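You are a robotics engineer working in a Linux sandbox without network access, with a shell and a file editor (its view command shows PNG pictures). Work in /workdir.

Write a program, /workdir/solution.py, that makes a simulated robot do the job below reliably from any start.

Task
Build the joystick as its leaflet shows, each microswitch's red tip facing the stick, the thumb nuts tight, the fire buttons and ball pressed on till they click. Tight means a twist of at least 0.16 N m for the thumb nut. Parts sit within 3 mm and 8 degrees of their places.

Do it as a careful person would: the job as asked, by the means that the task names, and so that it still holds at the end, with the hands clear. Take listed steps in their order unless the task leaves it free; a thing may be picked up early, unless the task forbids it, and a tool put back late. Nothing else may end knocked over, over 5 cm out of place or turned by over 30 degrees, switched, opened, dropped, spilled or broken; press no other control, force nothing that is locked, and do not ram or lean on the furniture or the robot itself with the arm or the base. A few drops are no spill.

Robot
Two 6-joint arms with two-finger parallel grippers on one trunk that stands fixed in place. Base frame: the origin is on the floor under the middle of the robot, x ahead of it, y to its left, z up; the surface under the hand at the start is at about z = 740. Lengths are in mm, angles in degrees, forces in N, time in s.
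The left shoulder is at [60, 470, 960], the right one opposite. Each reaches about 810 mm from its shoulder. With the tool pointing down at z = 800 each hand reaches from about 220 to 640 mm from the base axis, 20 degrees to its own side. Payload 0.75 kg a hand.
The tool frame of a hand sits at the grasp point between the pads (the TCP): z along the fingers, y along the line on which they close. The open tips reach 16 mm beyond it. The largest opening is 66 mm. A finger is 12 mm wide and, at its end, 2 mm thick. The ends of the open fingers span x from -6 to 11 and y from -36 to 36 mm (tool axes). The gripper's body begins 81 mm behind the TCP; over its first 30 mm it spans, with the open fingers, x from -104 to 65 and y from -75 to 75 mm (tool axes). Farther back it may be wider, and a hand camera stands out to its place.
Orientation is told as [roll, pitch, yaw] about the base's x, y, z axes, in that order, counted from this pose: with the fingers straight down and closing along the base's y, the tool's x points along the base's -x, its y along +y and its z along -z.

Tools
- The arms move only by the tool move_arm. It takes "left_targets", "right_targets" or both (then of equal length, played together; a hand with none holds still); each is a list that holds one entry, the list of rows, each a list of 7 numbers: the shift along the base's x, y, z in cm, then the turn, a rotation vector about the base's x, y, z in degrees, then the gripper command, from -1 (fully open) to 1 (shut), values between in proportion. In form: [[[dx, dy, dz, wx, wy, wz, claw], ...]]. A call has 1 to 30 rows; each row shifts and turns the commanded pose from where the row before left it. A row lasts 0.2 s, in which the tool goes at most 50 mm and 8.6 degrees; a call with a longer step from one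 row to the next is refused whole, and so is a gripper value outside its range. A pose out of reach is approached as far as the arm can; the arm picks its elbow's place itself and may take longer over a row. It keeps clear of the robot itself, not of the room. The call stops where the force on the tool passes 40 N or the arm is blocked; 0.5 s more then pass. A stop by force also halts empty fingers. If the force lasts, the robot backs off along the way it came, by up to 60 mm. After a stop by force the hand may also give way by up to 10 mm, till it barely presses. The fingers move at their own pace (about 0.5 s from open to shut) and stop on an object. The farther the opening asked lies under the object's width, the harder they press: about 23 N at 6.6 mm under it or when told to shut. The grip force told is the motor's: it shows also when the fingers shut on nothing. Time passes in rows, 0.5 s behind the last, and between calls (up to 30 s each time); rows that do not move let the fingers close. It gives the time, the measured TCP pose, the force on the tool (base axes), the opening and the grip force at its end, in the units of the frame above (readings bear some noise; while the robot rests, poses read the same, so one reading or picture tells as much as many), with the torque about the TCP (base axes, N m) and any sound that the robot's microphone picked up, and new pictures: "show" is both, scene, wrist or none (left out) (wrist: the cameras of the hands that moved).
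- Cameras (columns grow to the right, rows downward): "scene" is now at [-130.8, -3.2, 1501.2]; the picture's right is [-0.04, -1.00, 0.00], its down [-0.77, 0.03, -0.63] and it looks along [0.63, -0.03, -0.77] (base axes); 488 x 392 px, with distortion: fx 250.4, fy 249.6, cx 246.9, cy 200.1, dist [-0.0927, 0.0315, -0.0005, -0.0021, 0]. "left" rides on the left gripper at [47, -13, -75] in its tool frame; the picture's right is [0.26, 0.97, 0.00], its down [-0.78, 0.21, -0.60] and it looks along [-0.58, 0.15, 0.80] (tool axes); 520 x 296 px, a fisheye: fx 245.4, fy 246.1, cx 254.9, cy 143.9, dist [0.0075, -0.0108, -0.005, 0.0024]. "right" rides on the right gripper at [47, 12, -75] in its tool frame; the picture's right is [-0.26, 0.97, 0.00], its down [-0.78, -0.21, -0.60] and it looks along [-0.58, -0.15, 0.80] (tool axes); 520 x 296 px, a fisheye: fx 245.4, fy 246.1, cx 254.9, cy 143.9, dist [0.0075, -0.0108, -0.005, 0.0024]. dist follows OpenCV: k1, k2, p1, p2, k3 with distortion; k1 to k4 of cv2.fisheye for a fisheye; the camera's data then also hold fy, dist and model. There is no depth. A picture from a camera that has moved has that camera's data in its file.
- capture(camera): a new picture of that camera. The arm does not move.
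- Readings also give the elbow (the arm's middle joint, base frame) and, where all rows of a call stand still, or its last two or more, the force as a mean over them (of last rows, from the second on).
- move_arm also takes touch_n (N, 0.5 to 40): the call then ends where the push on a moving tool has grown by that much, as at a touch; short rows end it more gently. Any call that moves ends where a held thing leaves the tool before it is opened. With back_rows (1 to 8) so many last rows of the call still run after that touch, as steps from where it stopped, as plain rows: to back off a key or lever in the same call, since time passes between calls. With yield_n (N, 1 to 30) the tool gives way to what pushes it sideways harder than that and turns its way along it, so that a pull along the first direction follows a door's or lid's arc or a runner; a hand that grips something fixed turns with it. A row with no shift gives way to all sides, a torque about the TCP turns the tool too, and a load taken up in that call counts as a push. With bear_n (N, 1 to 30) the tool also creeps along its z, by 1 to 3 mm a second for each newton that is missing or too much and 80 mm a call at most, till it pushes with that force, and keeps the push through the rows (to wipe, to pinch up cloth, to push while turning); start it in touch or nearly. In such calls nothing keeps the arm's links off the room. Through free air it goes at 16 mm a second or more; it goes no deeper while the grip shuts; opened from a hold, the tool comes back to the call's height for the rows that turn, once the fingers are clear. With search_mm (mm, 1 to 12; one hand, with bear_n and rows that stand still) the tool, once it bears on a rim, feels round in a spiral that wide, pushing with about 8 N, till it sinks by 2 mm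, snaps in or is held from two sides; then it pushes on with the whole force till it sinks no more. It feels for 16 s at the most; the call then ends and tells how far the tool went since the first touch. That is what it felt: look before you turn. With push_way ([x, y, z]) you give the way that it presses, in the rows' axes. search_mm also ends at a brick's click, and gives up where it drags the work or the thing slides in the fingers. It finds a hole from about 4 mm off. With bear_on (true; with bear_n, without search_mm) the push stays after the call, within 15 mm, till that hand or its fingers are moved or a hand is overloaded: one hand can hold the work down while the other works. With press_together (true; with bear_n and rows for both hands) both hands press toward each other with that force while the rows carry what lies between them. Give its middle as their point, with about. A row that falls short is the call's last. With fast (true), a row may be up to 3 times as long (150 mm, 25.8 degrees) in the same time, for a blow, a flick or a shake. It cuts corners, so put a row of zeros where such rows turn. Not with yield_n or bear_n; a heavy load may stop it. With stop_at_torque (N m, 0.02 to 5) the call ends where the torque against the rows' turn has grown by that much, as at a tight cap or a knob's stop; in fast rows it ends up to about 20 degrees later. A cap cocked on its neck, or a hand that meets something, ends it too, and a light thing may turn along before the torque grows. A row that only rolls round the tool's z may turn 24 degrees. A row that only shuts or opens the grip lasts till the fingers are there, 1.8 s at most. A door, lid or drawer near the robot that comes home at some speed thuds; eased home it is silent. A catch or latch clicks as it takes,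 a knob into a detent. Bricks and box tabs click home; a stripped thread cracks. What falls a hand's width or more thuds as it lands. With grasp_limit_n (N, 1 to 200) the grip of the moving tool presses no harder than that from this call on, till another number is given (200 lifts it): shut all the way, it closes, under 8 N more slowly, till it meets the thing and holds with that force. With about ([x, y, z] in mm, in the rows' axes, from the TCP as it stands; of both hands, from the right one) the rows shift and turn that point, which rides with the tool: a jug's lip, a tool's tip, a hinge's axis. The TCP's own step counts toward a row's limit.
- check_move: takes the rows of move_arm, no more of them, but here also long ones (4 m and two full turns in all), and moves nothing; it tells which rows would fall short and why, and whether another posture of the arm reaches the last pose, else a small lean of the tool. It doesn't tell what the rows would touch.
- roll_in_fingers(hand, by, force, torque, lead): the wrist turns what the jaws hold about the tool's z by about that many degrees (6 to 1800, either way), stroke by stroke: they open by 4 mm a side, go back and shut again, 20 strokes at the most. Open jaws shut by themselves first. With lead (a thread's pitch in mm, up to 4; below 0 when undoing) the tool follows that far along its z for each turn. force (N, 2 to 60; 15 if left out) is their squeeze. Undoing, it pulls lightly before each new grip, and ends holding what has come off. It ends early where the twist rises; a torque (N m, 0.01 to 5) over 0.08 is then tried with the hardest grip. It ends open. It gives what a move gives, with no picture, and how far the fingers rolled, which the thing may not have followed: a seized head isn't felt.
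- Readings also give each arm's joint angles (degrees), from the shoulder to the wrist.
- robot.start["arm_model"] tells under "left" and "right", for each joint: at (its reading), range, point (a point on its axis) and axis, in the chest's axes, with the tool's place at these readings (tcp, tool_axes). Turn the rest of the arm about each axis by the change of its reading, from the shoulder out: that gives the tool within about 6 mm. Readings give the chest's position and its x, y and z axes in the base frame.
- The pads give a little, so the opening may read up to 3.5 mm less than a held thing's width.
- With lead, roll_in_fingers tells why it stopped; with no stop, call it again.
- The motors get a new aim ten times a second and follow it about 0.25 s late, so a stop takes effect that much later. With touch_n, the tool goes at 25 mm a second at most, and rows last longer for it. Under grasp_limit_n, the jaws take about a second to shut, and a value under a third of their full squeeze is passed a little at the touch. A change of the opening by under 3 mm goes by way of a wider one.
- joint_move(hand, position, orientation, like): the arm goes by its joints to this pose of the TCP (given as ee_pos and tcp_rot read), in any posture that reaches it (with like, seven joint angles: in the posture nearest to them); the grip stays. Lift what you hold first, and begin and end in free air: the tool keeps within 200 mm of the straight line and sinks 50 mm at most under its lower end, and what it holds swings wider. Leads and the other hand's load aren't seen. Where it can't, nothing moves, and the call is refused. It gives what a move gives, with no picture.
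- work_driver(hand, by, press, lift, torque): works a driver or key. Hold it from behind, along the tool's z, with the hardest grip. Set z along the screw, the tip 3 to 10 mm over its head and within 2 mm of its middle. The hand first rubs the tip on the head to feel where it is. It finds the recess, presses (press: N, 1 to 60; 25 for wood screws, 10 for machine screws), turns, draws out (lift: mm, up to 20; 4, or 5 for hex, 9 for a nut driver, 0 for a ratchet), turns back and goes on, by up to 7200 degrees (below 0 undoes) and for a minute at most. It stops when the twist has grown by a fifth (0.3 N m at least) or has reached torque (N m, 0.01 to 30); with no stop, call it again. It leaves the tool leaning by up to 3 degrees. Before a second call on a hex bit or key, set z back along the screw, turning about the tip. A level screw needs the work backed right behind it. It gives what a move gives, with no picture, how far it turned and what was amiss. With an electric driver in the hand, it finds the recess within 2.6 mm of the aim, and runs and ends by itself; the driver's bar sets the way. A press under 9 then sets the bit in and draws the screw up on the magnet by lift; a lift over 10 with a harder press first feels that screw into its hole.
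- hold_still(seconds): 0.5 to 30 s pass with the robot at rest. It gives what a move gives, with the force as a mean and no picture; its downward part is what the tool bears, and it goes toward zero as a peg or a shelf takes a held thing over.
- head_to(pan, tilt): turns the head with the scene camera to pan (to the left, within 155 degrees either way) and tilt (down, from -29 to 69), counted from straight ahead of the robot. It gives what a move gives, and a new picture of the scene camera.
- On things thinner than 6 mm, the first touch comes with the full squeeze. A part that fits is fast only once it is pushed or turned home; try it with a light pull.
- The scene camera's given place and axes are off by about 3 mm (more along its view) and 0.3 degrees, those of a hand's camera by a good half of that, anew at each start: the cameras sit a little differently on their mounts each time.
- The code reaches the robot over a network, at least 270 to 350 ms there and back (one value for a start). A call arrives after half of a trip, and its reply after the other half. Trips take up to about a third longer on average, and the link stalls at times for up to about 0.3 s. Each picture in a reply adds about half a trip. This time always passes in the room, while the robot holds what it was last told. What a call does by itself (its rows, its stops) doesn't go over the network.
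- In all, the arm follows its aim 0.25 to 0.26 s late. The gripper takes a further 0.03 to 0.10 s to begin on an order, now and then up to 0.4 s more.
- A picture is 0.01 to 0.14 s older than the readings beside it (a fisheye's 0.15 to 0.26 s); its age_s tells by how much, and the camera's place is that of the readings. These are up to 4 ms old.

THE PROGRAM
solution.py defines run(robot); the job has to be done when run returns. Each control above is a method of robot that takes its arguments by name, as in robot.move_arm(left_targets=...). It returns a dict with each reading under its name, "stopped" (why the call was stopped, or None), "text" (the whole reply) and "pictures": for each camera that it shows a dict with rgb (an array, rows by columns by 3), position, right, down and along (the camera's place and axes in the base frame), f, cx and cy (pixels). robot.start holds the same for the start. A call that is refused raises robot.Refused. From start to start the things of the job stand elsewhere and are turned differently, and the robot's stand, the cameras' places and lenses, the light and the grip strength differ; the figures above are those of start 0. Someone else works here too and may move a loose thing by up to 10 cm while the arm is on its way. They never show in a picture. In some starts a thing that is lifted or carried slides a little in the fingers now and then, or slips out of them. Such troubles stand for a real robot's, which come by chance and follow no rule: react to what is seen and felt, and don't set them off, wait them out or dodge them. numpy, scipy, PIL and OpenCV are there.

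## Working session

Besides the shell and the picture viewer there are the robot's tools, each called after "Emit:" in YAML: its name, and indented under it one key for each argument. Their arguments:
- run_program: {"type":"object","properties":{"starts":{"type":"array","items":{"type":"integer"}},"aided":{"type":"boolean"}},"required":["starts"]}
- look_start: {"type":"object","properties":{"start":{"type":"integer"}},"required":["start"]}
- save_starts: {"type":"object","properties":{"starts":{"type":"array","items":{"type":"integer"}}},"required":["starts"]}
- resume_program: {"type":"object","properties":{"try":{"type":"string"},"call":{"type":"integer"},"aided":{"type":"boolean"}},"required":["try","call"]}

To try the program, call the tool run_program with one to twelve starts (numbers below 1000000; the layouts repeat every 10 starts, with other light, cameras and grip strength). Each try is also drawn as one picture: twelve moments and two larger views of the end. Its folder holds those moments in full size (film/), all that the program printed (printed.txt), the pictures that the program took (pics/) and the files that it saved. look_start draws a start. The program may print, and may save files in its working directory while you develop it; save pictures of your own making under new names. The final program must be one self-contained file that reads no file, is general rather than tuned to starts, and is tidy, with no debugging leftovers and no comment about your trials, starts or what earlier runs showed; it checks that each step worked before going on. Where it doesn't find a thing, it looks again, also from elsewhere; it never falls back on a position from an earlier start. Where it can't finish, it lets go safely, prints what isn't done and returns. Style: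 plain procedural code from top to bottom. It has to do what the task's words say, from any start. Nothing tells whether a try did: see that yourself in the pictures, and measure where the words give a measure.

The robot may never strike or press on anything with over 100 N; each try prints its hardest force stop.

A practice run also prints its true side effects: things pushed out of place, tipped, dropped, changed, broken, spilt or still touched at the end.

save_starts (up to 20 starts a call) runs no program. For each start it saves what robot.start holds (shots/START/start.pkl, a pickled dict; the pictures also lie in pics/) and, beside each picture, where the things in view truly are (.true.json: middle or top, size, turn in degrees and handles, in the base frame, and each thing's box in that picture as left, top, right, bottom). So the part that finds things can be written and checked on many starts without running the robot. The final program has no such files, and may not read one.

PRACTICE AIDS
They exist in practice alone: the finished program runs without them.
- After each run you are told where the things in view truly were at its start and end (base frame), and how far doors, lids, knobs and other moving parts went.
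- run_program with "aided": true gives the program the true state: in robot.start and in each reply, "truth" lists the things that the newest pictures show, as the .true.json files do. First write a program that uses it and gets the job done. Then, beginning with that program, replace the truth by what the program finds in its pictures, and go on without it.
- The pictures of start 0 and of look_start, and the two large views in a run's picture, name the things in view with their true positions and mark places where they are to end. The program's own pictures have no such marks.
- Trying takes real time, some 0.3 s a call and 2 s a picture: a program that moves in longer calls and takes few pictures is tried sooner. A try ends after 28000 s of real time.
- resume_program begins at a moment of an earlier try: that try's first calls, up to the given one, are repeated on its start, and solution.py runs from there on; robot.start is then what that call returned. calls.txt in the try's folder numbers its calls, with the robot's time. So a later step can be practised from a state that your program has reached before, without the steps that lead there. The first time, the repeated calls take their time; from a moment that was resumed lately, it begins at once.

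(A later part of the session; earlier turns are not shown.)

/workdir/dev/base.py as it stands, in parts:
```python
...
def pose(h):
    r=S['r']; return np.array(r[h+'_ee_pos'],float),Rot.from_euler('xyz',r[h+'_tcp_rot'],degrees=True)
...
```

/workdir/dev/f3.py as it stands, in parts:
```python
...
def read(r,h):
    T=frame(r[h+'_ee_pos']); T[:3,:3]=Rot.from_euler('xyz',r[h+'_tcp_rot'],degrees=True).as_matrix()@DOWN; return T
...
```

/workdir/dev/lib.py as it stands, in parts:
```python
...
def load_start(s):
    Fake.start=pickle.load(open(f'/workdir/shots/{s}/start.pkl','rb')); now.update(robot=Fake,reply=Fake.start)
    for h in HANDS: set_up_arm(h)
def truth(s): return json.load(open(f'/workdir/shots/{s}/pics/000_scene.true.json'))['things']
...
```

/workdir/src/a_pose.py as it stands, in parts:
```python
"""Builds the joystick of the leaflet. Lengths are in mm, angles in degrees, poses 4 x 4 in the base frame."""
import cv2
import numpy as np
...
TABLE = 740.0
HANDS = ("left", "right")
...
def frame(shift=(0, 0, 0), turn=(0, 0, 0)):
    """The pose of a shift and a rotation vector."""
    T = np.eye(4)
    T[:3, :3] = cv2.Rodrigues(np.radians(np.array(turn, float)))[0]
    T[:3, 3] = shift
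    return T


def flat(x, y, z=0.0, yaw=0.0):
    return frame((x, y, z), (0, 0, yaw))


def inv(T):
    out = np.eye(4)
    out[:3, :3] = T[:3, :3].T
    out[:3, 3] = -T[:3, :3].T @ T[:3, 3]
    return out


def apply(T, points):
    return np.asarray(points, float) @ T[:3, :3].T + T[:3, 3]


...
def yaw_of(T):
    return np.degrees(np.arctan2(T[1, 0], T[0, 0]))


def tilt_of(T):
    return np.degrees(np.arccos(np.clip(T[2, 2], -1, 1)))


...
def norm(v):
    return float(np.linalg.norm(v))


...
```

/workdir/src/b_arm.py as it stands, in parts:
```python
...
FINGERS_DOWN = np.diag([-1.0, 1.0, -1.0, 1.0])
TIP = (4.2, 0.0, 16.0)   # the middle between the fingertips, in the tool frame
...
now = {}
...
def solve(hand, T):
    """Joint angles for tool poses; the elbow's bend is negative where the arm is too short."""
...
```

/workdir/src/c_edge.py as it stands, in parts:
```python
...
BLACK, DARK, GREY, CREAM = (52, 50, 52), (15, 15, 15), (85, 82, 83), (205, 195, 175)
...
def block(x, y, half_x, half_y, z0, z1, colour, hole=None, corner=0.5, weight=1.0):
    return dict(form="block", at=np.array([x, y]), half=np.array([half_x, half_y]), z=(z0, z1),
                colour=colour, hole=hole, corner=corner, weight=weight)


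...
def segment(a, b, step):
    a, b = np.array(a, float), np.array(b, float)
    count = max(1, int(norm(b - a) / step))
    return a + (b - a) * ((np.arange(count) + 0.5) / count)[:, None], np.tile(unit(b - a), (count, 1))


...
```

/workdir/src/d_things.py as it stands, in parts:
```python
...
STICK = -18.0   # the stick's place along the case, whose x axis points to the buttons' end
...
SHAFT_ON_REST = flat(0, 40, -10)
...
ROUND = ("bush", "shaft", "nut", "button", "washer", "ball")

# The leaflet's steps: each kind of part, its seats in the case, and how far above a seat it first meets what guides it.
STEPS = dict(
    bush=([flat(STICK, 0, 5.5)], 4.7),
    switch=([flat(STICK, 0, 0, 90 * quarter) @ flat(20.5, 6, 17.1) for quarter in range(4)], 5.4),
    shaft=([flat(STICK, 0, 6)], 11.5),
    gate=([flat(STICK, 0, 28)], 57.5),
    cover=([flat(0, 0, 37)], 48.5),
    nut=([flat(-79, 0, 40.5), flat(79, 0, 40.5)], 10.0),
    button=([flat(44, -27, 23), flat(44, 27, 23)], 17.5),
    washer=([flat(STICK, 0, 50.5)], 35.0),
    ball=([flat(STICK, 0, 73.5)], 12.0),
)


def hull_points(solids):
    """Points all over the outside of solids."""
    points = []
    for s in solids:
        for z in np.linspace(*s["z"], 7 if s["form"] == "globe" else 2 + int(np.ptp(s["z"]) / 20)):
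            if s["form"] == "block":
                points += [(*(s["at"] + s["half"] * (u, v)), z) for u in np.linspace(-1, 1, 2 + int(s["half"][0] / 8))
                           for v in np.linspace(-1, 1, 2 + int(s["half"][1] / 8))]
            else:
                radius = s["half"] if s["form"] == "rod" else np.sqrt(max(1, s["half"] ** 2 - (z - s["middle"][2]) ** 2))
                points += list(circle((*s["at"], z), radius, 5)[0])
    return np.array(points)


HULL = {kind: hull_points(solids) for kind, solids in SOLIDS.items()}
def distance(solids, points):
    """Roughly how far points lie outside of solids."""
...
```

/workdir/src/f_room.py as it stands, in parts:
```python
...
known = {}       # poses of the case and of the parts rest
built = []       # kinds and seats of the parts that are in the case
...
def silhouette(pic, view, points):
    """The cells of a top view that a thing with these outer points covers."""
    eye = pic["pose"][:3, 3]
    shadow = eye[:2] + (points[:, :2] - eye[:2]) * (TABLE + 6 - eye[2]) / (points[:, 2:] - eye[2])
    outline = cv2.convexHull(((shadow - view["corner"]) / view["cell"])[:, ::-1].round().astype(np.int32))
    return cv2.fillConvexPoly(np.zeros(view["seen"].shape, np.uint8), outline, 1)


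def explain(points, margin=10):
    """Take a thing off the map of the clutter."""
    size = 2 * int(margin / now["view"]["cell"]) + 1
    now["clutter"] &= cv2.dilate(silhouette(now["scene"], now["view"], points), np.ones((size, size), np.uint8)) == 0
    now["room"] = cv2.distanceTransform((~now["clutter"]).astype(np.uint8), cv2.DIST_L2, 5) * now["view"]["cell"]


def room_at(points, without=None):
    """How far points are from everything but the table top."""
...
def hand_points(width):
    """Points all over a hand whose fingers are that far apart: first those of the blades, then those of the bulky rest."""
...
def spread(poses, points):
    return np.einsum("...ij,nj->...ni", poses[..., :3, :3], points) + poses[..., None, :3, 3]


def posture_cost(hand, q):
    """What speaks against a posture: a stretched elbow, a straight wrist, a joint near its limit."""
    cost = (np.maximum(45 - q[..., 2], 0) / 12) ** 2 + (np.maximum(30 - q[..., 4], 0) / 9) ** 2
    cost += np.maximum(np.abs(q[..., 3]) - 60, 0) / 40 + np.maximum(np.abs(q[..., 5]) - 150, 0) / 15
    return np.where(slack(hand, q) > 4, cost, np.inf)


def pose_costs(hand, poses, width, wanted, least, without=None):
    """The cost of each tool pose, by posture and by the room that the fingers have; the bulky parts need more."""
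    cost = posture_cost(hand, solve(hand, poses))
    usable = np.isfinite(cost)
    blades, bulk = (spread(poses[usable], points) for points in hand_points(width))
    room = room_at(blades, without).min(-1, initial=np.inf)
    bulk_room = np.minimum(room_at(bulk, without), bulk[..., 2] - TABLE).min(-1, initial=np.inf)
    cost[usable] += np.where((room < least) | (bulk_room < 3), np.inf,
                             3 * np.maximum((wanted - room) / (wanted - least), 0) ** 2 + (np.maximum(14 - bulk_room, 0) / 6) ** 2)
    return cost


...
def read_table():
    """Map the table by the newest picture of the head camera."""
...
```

```bash
cd /workdir; python3 - <<'E'
s=open('src/d_things.py').read()
s=s.replace('''# The leaflet's steps: each kind of part, its seats in the case, and how far above a seat it first meets what guides it.
STEPS = dict(
    bush=([flat(STICK, 0, 5.5)], 4.7),
    switch=([flat(STICK, 0, 0, 90 * quarter) @ flat(20.5, 6, 17.1) for quarter in range(4)], 5.4),
    shaft=([flat(STICK, 0, 6)], 11.5),
    gate=([flat(STICK, 0, 28)], 57.5),
    cover=([flat(0, 0, 37)], 48.5),
    nut=([flat(-79, 0, 40.5), flat(79, 0, 40.5)], 10.0),
    button=([flat(44, -27, 23), flat(44, 27, 23)], 17.5),
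    washer=([flat(STICK, 0, 50.5)], 35.0),
    ball=([flat(STICK, 0, 73.5)], 12.0),
)
''','''# The leaflet's steps. Heights count from the seat: hovers are those at which the aim is checked, entry is where
# the part meets what guides it, and release is where the fingers let go.
STEPS = dict(
    bush=dict(seats=[flat(STICK, 0, 5.5)], hovers=(20,), entry=4.7, release=1.5),
    switch=dict(seats=[flat(STICK, 0, 0, 90 * k) @ flat(20.5, 6, 17.1) for k in range(4)], hovers=(14,), entry=5.4, release=0.5),
    shaft=dict(seats=[flat(STICK, 0, 6)], hovers=(26,), entry=11.5, release=0),
    gate=dict(seats=[flat(STICK, 0, 28)], hovers=(66, 14), entry=7.5, release=2),
    cover=dict(seats=[flat(0, 0, 37)], hovers=(57, 20), entry=13.5, release=0),
    nut=dict(seats=[flat(-79, 0, 40.5), flat(79, 0, 40.5)], hovers=(22,), entry=10, release=0),
    button=dict(seats=[flat(44, -27, 23), flat(44, 27, 23)], hovers=(25,), entry=17.5, release=0),
    washer=dict(seats=[flat(STICK, 0, 50.5)], hovers=(43,), entry=35, release=0),
    ball=dict(seats=[flat(STICK, 0, 73.5)], hovers=(22,), entry=12, release=0),
)
''')
s=s.replace('''def hull_points(''','''def moved(solids, T):
    """Solids as seen from a frame in which they stand at T, a pose turned by quarters."""
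    out = [dict(s, at=apply(T, (*s["at"], 0))[:2], z=tuple(np.add(s["z"], T[2, 3]))) for s in solids]
    for s in out:
        if s["form"] == "block" and abs(T[0, 0]) < 0.5:
            s["half"] = s["half"][::-1]
        if s["form"] == "globe":
            s["middle"] = apply(T, s["middle"])
    return out


def hull_points(''')
open('src/d_things.py','w').write(s)

s=open('src/f_room.py').read()
s=s.replace('''def pose_costs(hand, poses, width, wanted, least, without=None):
    """The cost of each tool pose, by posture and by the room that the fingers have; the bulky parts need more."""
    cost = posture_cost(hand, solve(hand, poses))
    usable = np.isfinite(cost)
''','''def pose_costs(hand, poses, width, wanted, least, without=None, extra=0.0):
    """The cost of each tool pose, by posture and by the room that the fingers have; the bulky parts need more."""
    cost = posture_cost(hand, solve(hand, poses)) + extra
    cost[cost > np.sort(cost, axis=None)[:700][-1]] = np.inf
    usable = np.isfinite(cost)
''')
open('src/f_room.py','w').write(s)
E
cat > src/g_plan.py <<'E'
# --------------------------------------------------------------------------------- choosing a grip

# Where the fingers close on each thing, at which headings, the height of their tips, how far behind
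# the tips the grip's middle lies, its width, and how far the hand may lean while it fits the part.
GRIPS = dict(
    case=dict(places=[(0, 53.5), (0, -53.5)], yaws=(0, 180), low=14, bite=12, width=3, lean=60),
    bush=dict(places=[(0, 0)], yaws=(0,), low=7, bite=2.5, width=20, lean=0),
    switch=dict(places=[(0, 3)], yaws=(90, 270), low=2.5, bite=3.5, width=16, lean=0),
    shaft=dict(places=[(0, 0)], yaws=(0,), low=50, bite=9, width=8.3, lean=40),
    gate=dict(places=[(0, 0)], yaws=(0,), low=-0.5, bite=3, width=30, lean=32),
    cover=dict(places=[(STICK, 0)], yaws=range(0, 360, 15), low=5.5, bite=4, width=43, lean=40),
    nut=dict(places=[(0, 0)], yaws=(0,), low=5.5, bite=4.5, width=24, lean=0),
    button=dict(places=[(0, 0)], yaws=(0,), low=23.5, bite=3, width=21.2, lean=24),
    washer=dict(places=[(0, 0)], yaws=(0,), low=4, bite=3.5, width=17.2, lean=24),
    ball=dict(places=[(0, 0)], yaws=(0,), low=6.5, bite=8, width=35, lean=16),
)
PLAY = 6.0   # room beside each finger as it comes down on a thing
TURNS = {kind: np.array([flat(0, 0, 0, yaw) for yaw in range(0, 360, 15 if kind in ROUND else 180 if kind == "gate" else 360)])
         for kind in GRIPS}


def grips_for(kind, floor):
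    """Tool poses in a thing's frame with the fingertips above a floor, their costs, and which of them suit the fitting."""
    grip, poses, costs, suited = GRIPS[kind], [], [], []
    half = grip["width"] / 2
    rolls = (0, -9, 9, -18, 18) if kind in ("case", "switch", "gate") else (0,)
    for place, yaw, lean, roll in itertools.product(grip["places"], grip["yaws"], range(-40, 57, 8), rolls):
        T = flat(0, 0, 0, yaw) @ frame(turn=(0, -lean, 0)) @ frame(turn=(roll, 0, 0)) @ FINGERS_DOWN
        T[:3, 3] = np.r_[place, 0] - apply(T, np.array(TIP) - (0, 0, grip["bite"]))
        tips = apply(T, [(x, y, 16) for x in (-1.1, 9.5) for y in (0, -half - PLAY - 2, half + PLAY + 2)])[:, 2]
        T[2, 3] += max(grip["low"] - tips[[0, 3]].min(), floor - tips.min())
        poses.append(T)
        costs.append((lean / 22) ** 2 + (roll / 9) ** 2 + (kind == "cover") * abs(np.cos(np.radians(yaw))))
        suited.append(abs(lean) <= grip["lean"] and (roll == 0 or kind != "switch"))
    return np.array(poses), np.array(costs), np.array(suited)


def pick_options(hand, kind, T):
    """For each grip: the grip, the best tool pose for taking a thing with it, its cost, and whether it suits the fitting."""
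    grips, extra, suited = grips_for(kind, TABLE + 2 - T[2, 3])
    poses = T @ TURNS[kind][:, None] @ grips
    costs = pose_costs(hand, poses, GRIPS[kind]["width"] + 2 * PLAY, 7, 1, kind, extra)
    return grips, poses[costs.argmin(0), np.arange(len(grips))], costs.min(0), suited


def seat_costs(hand, kind, seats, grips, extra=0.0):
    """The costs of fitting a part, by seat, turn and grip."""
    poses = known["case"] @ flat(0, 0, STEPS[kind]["release"]) @ np.array(seats)[:, None, None] @ TURNS[kind][:, None] @ grips
    return pose_costs(hand, poses, GRIPS[kind]["width"] + 3, 2.5, -1, kind, extra)


def plan_direct(kind, T, seats):
    """The cheapest way from a part's place to a seat: its cost, the hand and the tool pose at the part."""
    plans = []
    for hand in HANDS:
        grips, poses, costs, suited = pick_options(hand, kind, T)
        total = seat_costs(hand, kind, seats, grips, np.where(suited, costs, np.inf)).min((0, 1))
        plans.append((total.min(), hand, poses[total.argmin()]))
    return min(plans, key=lambda plan: plan[0])


def upright_cost(hand, places):
    """The cost of the posture with the fingers straight down at places."""
    poses = np.tile(FINGERS_DOWN, (len(places), 1, 1))
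    poses[:, :3, 3] = places
    return posture_cost(hand, solve(hand, poses) * [1, 1, 1, 1, 1, 0])


def free_places(kind, seats=(), reserved=None):
    """Poses at which a thing can be laid down, and how ill they suit a new, upright grip on it for one of the seats."""
    grid = np.mgrid[260:600:15, -330:331:15, TABLE + 4:TABLE + 5].reshape(3, -1).T
    cost = np.min([upright_cost(hand, grid) + (upright_cost(hand, (known["case"] @ seats)[:, :3, 3]).min() if len(seats) else 0)
                   for hand in HANDS], 0)
    room = room_at(grid, kind)
    if reserved is not None:
        room = np.minimum(room, distance([block(0, 0, 92, 55, 0, 37, BLACK)], apply(inv(reserved), grid)) - 25)
    size = np.abs(HULL[kind][:, :2]).max(0)
    cost = np.where(room > size.min() + 20, np.minimum(cost, 30) + (np.maximum(size.min() + 45 - room, 0) / 12) ** 2, np.inf)
    best = [i for i in np.argsort(cost)[:300] if np.isfinite(cost[i])]
    poses = np.array([flat(*grid[i, :2], TABLE, yaw) for i in best for yaw in range(0, 360, 20)]).reshape(-1, 4, 4)
    outline = HULL[kind][cv2.convexHull(HULL[kind][:, :2].astype(np.float32), returnPoints=False)[:, 0]]
    outline = np.vstack([segment(a, b, 12)[0] for a, b in zip(outline, np.roll(outline, 1, 0))]) * (1, 1, 0) + (0, 0, 4)
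    return poses, np.repeat(cost[best], 18) + np.where(room_at(spread(poses, outline), kind).min(-1, initial=99) > 15, 0, np.inf)


def plan_move(kind, T, places, place_costs):
    """The cheapest way to lay a thing at one of several poses: its cost, the hand, the tool pose at the thing, the new pose."""
    plans = [(np.inf, None, None, None)]
    for hand in HANDS if len(places) else ():
        grips, poses, costs, _ = pick_options(hand, kind, T)
        best = np.argsort(costs)[:16]
        extra = costs[best] + (place_costs + np.linalg.norm(places[:, :2, 3] - T[:2, 3], axis=1) / 300)[:, None]
        total = pose_costs(hand, places[:, None] @ grips[best], GRIPS[kind]["width"] + 2 * PLAY, 10, 3, kind, extra)
        place, grip = np.unravel_index(total.argmin(), total.shape)
        plans.append((total.min(), hand, poses[best[grip]], places[place]))
    return min(plans, key=lambda plan: plan[0])


# Places for the case where both hands reach it from straight above, and how much each is disliked.
STATIONS = [(flat(280 + dx, -15 + dy, TABLE, yaw + turn) @ flat(-STICK, 0), (dx / 15) ** 2 + (dy / 15) ** 2 + (turn / 15) ** 2 + 3 * (yaw > 0))
            for dx in (0, -8) for dy in (0, -12, 15) for yaw in (-90, 90) for turn in (0, -12, 12)]


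E
sed -i 's/^import cv2$/import itertools\n\nimport cv2/' src/a_pose.py
cat > dev/v3.py <<'E'
"""offline feasibility of plans on the ten layouts, from the truth"""
from lib import *
import time,sys
K={'joystick case':'case','joystick cover':'cover','gate plate':'gate','centring bush':'bush','microswitch':'switch','thumb nut':'nut','fire button':'button','dust washer':'washer','ball top':'ball'}
def pose_of(k,t):
    T=flat(*t['centre'][:2],TABLE+18*(k=='gate'),t['yaw']); return T@flat(1,-4) if k=='switch' else T
def remap(things):
    v=now['view']; now['clutter']=np.zeros(v['seen'].shape,bool)
    for k,T in things:
        if k not in('gate','shaft'): now['clutter']|=cv2.dilate(silhouette(now['scene'],v,apply(T,HULL[k])),np.ones((3,3)))>0
    explain(np.array([[0,0,750.],[1,0,750],[0,1,750]]))
def desc(hand,P):
    q=solve(hand,P); return '%s t%.0f e%.0f w%.0f'%(hand[0],180-tilt_of(P),q[2],q[4])
for s in map(int,sys.argv[1:]):
    load_start(s); known.clear(); built.clear(); read_table(); t0=time.time()
    things=[(K[t['name']],pose_of(K[t['name']],t)) for t in truth(s) if t['name'] in K]
    known['case']=[T for k,T in things if k=='case'][0]; known['rest']=[T for k,T in things if k=='gate'][0]
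    things=[(k,T) for k,T in things if k!='case']+[('shaft',known['rest']@SHAFT_ON_REST)]; out=[]
    st=STATIONS[0][0]
    for i,(k,T) in enumerate(things):
        if k in('cover',): continue
        if distance([block(0,0,92,55,0,37,BLACK)],apply(inv(st)@T,HULL[k])).min()<25:
            remap(things[:i]+things[i+1:]); c,h,P,place=plan_move(k,T,*free_places(k,(),st)); out.append('clear %s %.1f'%(k,c)); things[i]=(k,place)
    remap(things); c,h,P,place=plan_move('case',known['case'],np.array([a for a,b in STATIONS]),np.array([b for a,b in STATIONS])); out.append('case %.1f %s yaw%.0f'%(c,desc(h,P),yaw_of(place)) if h else 'case FAIL'); known['case']=place if h else st
    for k in STEPS:
        seats=list(STEPS[k]['seats'])
        while seats:
            i=next(i for i,(a,T) in enumerate(things) if a==k); T=things.pop(i)[1]; remap(things); o=k
            for it in range(3):
                c,h,P=plan_direct(k,T,seats)
                if c<7: break
                c2,h2,P2,place=plan_move(k,T,*free_places(k,seats))
                if h2 is None or c2+2>c: break
                o+=' R(%.1f %s)'%(c2,desc(h2,P2)); T=place
            sc=seat_costs(h,k,seats,(inv(T)@P)[None]); j=sc.min((1,2)).argmin(); built.append((k,seats.pop(j)))
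            out.append(o+' %.1f %s'%(c,desc(h,P)))
    print(s,'%.0fs'%(time.time()-t0),' | '.join(out))
E
cd dev; (python3 v3.py 0 1 2 3 4 > ../tmp/o1 2>&1 &) ; python3 v3.py 5 6 7 8 9 > ../tmp/o2 2>&1; sleep 5; cat ../tmp/o1 ../tmp/o2
```

```text
/workdir/src/f_room.py:38: RuntimeWarning: overflow encountered in multiply
  now["room"] = cv2.distanceTransform((~now["clutter"]).astype(np.uint8), cv2.DIST_L2, 5) * now["view"]["cell"]
0 5s clear switch 0.5 | clear ball 0.2 | case 0.8 l t8 e74 w53 yaw-90 | bush R(0.8 l t16 e43 w52) 2.1 l t0 e45 w68 | switch 0.2 r t0 e52 w64 | switch 0.2 l t0 e92 w43 | switch 2.5 l t0 e58 w61 | switch inf l t40 e-210 w118 | shaft 1.2 l t24 e46 w50 | gate 0.9 l t16 e39 w66 | cover 4.1 r t32 e40 w36 | nut R(0.7 l t16 e45 w52) 0.0 l t0 e45 w67 | nut 0.0 r t0 e43 w68 | button 4.3 l t24 e29 w52 | button 0.5 l t16 e46 w60 | washer 0.0 r t0 e79 w50 | ball 0.0 r t0 e99 w40
1 3s case 6.2 r t16 e37 w62 yaw-78 | bush R(3.5 l t32 e34 w41) 2.1 l t0 e50 w65 | switch 0.2 l t0 e59 w60 | switch 0.2 l t0 e105 w36 | switch 0.2 l t0 e48 w66 | switch 2.5 l t0 e65 w57 | shaft 2.2 l t32 e41 w43 | gate 6.3 l t18 e31 w62 | cover 0.2 r t8 e47 w59 | nut 0.0 r t0 e70 w55 | nut 0.0 r t0 e83 w48 | button 0.2 l t8 e72 w51 | button 0.1 r t8 e47 w62 | washer 0.0 r t0 e94 w42 | ball 0.0 r t0 e110 w35
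2 4s clear ball 0.3 | case 1.5 l t16 e44 w62 yaw-90 | bush 2.1 l t0 e95 w42 | switch 0.2 l t0 e91 w44 | switch 0.2 l t0 e68 w56 | switch 2.5 l t0 e105 w36 | switch 2.5 l t0 e78 w50 | shaft 1.1 l t16 e36 w63 | gate 0.7 l t16 e43 w63 | cover 1.2 r t24 e43 w46 | nut R(1.1 r t16 e41 w55) 0.0 r t0 e73 w53 | nut 0.0 r t0 e60 w60 | button 0.0 r t0 e84 w50 | button 0.0 r t0 e78 w53 | washer 0.0 r t0 e97 w41 | ball 0.0 r t0 e46 w67
3 4s case 0.3 r t0 e71 w55 yaw-90 | bush R(2.1 l t24 e37 w46) 2.1 l t0 e49 w66 | switch inf l t40 e26 w58 | switch 0.2 l t0 e86 w46 | switch 0.2 l t0 e93 w43 | switch 2.7 l t0 e83 w48 | shaft 0.0 l t0 e46 w72 | gate 0.1 l t0 e56 w63 | cover 3.9 r t32 e39 w37 | nut 0.0 r t0 e54 w63 | nut R(1.0 r t16 e39 w57) 0.0 r t0 e50 w65 | button 0.0 r t0 e100 w42 | button 0.6 r t16 e42 w57 | washer 1.2 l t16 e35 w56 | ball 0.0 r t0 e97 w41
Traceback (most recent call last):
  File "/workdir/dev/v3.py", line 28, in <module>
    i=next(i for i,(a,T) in enumerate(things) if a==k); T=things.pop(i)[1]; remap(things); o=k
StopIteration
/workdir/src/f_room.py:38: RuntimeWarning: overflow encountered in multiply
  now["room"] = cv2.distanceTransform((~now["clutter"]).astype(np.uint8), cv2.DIST_L2, 5) * now["view"]["cell"]
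5 7s clear switch 0.3 | clear ball 0.4 | case 1.0 l t8 e69 w62 yaw-90 | bush 2.1 l t0 e104 w38 | switch 0.2 l t0 e101 w39 | switch 0.2 l t0 e88 w45 | switch 2.5 l t0 e89 w45 | switch R(4.5 l t18 e40 w52) 2.5 l t0 e48 w66 | shaft 0.6 l t16 e41 w60 | gate 0.8 l t0 e35 w74 | cover 1.8 r t24 e38 w47 | nut R(1.1 r t16 e42 w55) 0.0 r t0 e47 w66 | nut 0.0 r t0 e44 w68 | button 1.2 l t24 e43 w45 | button R(3.7 l t32 e34 w40) 0.0 r t0 e44 w70 | washer 0.0 r t0 e98 w41 | ball 0.0 r t0 e58 w61
6 4s clear switch 0.3 | case 6.2 r t33 e41 w34 yaw-78 | bush 2.1 r t0 e54 w63 | switch R(1.9 l t18 e45 w50) 0.2 l t0 e65 w57 | switch 0.2 l t0 e92 w43 | switch 0.3 l t0 e48 w66 | switch 2.5 r t0 e45 w67 | shaft 3.6 l t40 e39 w36 | gate R(5.7 l t41 e33 w54) 0.0 l t0 e47 w66 | cover 0.4 r t8 e51 w57 | nut 0.0 r t0 e80 w50 | nut 0.1 r t0 e124 w27 | button 0.0 r t0 e77 w53 | button 0.0 r t0 e87 w49 | washer 0.0 r t0 e99 w40 | ball 0.1 l t8 e45 w61
7 3s case 3.1 l t12 e38 w68 yaw-90 | bush 2.1 l t0 e93 w43 | switch 0.2 l t0 e89 w45 | switch 0.2 l t0 e81 w49 | switch 2.5 l t0 e98 w40 | switch 2.6 l t0 e120 w29 | shaft 0.5 l t16 e45 w58 | gate 0.3 l t8 e40 w70 | cover 4.3 r t32 e37 w37 | nut R(5.0 l t32 e40 w37) 0.0 l t0 e48 w66 | nut 0.0 r t0 e70 w55 | button 0.0 r t0 e100 w42 | button 0.7 l t16 e41 w57 | washer 0.0 r t0 e45 w67 | ball 0.0 r t0 e76 w52
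8 6s case 0.9 l t8 e89 w42 yaw-90 | bush 4.5 l t0 e26 w77 | switch R(4.5 l t20 e42 w49) 0.2 l t0 e48 w65 | switch 0.2 l t0 e86 w46 | switch 2.5 l t0 e102 w38 | switch 2.7 l t0 e106 w36 | shaft 0.2 l t8 e41 w68 | gate 0.1 l t0 e43 w69 | cover 0.5 r t16 e44 w54 | nut R(1.7 r t24 e40 w47) 0.0 r t0 e47 w66 | nut R(1.9 l t24 e48 w43) 0.0 r t0 e45 w67 | button 0.0 r t0 e74 w55 | button 0.1 r t8 e46 w62 | washer 0.0 r t0 e82 w48 | ball 0.0 r t0 e61 w59
9 4s clear nut 0.5 | case 5.2 l t24 e44 w49 yaw90 | bush 2.1 r t0 e43 w68 | switch 0.2 l t0 e62 w59 | switch 0.2 l t0 e97 w41 | switch 0.2 l t0 e99 w39 | switch 3.1 l t0 e75 w52 | shaft 0.1 l t8 e46 w66 | gate 0.1 l t0 e49 w66 | cover 0.2 r t8 e43 w61 | nut 0.0 r t0 e109 w35 | nut 3.0 r t0 e103 w38 | button 0.0 r t0 e64 w60 | button R(7.5 r t48 e38 w19) 0.0 l t0 e46 w69 | washer 0.0 r t0 e78 w51 | ball 0.0 r t0 e45 w68
```

```bash
cd /workdir/dev; cat > v4.py <<'E'
import sys; sys.argv=sys.argv[:1]
from v3 import *
import warnings; warnings.simplefilter('ignore')
for s,near in ((0,(633,53)),(3,(680,270))):
    load_start(s); known.clear(); built.clear(); read_table()
    things=[(K[t['name']],pose_of(K[t['name']],t)) for t in truth(s) if t['name'] in K]
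    known['case']=STATIONS[0][0]; known['rest']=[T for k,T in things if k=='gate'][0]
    things=[(k,T) for k,T in things if k!='case']; i=min(range(len(things)),key=lambda i:norm(things[i][1][:2,3]-near)); k,T=things.pop(i); remap(things); print(T[:3,3],yaw_of(T))
    grips,extra,_=grips_for(k,2); P=T@grips; q=solve('left',P); pc=posture_cost('left',q)
    L=list(itertools.product((90,270),range(-40,57,8),(0,-9,9,-18,18)))
    for j in np.where(np.isfinite(pc))[0]:
        bl,bu=(spread(P[j],p) for p in hand_points(28)); print(L[j],q[j].round(),'%.1f'%pc[j],'room %.0f bulk %.0f table %.0f'%(room_at(bl).min(),room_at(bu).min(),bu[:,2].min()-TABLE),'tipz %.1f'%(apply(P[j],TIP)[2]-TABLE))
E
python3 v4.py
```

```text
[629.18  51.45 740.  ] -82.0
(90, 40, -18) [-40. -13.  36.  31.  29. -64.] 0.5 room 36 bulk 0 table 23 tipz 9.2
(90, 48, -18) [-42. -14.  43.  56.  24. -87.] 0.5 room 34 bulk 0 table 10 tipz 9.2
(90, 56, -18) [ -43.  -13.   47.   84.   25. -112.] 0.9 room 34 bulk 0 table -3 tipz 9.2
(270, -40, 18) [-41. -13.  38.  33.  28. 113.] 0.4 room 34 bulk 0 table -7 tipz 9.2
[704.54 296.75 740.  ] 24.000000000000004
(90, -40, -9) [ -6. -16.  44. -46.  41. -94.] 0.0 room 19 bulk -9 table 2 tipz 7.3
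(90, -40, -18) [ -8. -21.  55. -52.  27. -88.] 0.1 room 21 bulk 8 table -7 tipz 9.2
(90, -32, -9) [  -8.  -15.   38.  -30.   46. -107.] 0.3 room 16 bulk -16 table 21 tipz 6.9
(90, -32, -18) [ -10.  -21.   50.  -29.   30. -108.] 0.0 room 20 bulk 1 table 10 tipz 9.0
(90, -24, -18) [ -12.  -19.   44.  -12.   37. -122.] 0.0 room 20 bulk -6 table 28 tipz 8.7
(90, -16, -18) [ -14.  -16.   35.   -1.   47. -130.] 0.7 room 18 bulk -13 table 45 tipz 8.2
(270, 16, 18) [-15. -15.  32.  -1.  49.  49.] 1.2 room 16 bulk -32 table 40 tipz 8.2
(270, 24, 18) [-13. -18.  42. -12.  38.  57.] 0.1 room 19 bulk -24 table 37 tipz 8.7
(270, 32, 9) [ -9. -15.  36. -29.  47.  71.] 0.6 room 14 bulk -33 table 38 tipz 6.9
(270, 32, 18) [-11. -20.  49. -28.  31.  70.] 0.0 room 20 bulk -15 table 33 tipz 9.0
(270, 40, 9) [ -7. -16.  42. -44.  42.  84.] 0.1 room 17 bulk -24 table 32 tipz 7.3
(270, 40, 18) [ -9. -21.  54. -49.  27.  90.] 0.1 room 21 bulk -6 table 23 tipz 9.2
(270, 48, 9) [ -5. -16.  47. -60.  41.  99.] 0.0 room 20 bulk -16 table 19 tipz 7.6
(270, 48, 18) [ -7. -21.  57. -73.  28. 111.] 0.4 room 21 bulk 2 table 10 tipz 9.2
(270, 56, 9) [ -3. -15.  49. -75.  43. 112.] 0.4 room 20 bulk -7 table 4 tipz 7.8
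(270, 56, 18) [ -5. -19.  59. -91.  33. 127.] 0.8 room 21 bulk 11 table -3 tipz 9.2
```

```bash
cd /workdir; ls runs/011_start2/film | head -20; python3 - <<'E'
import cv2,glob,numpy as np
f=sorted(glob.glob('/workdir/runs/011_start2/film/*'))
ims=[cv2.imread(x) for x in f]; print(ims[0].shape)
sel=[ims[i] for i in (2,3,5,8)]
cv2.imwrite('tmp/a.png',np.vstack([np.hstack(sel[:2]),np.hstack(sel[2:])]))
E
```

```text
00_0s.png
01_12s.png
02_21s.png
03_27s.png
04_37s.png
05_48s.png
06_67s.png
07_79s.png
08_92s.png
09_103s.png
10_119s.png
11_133s.png
(400, 640, 3)
```

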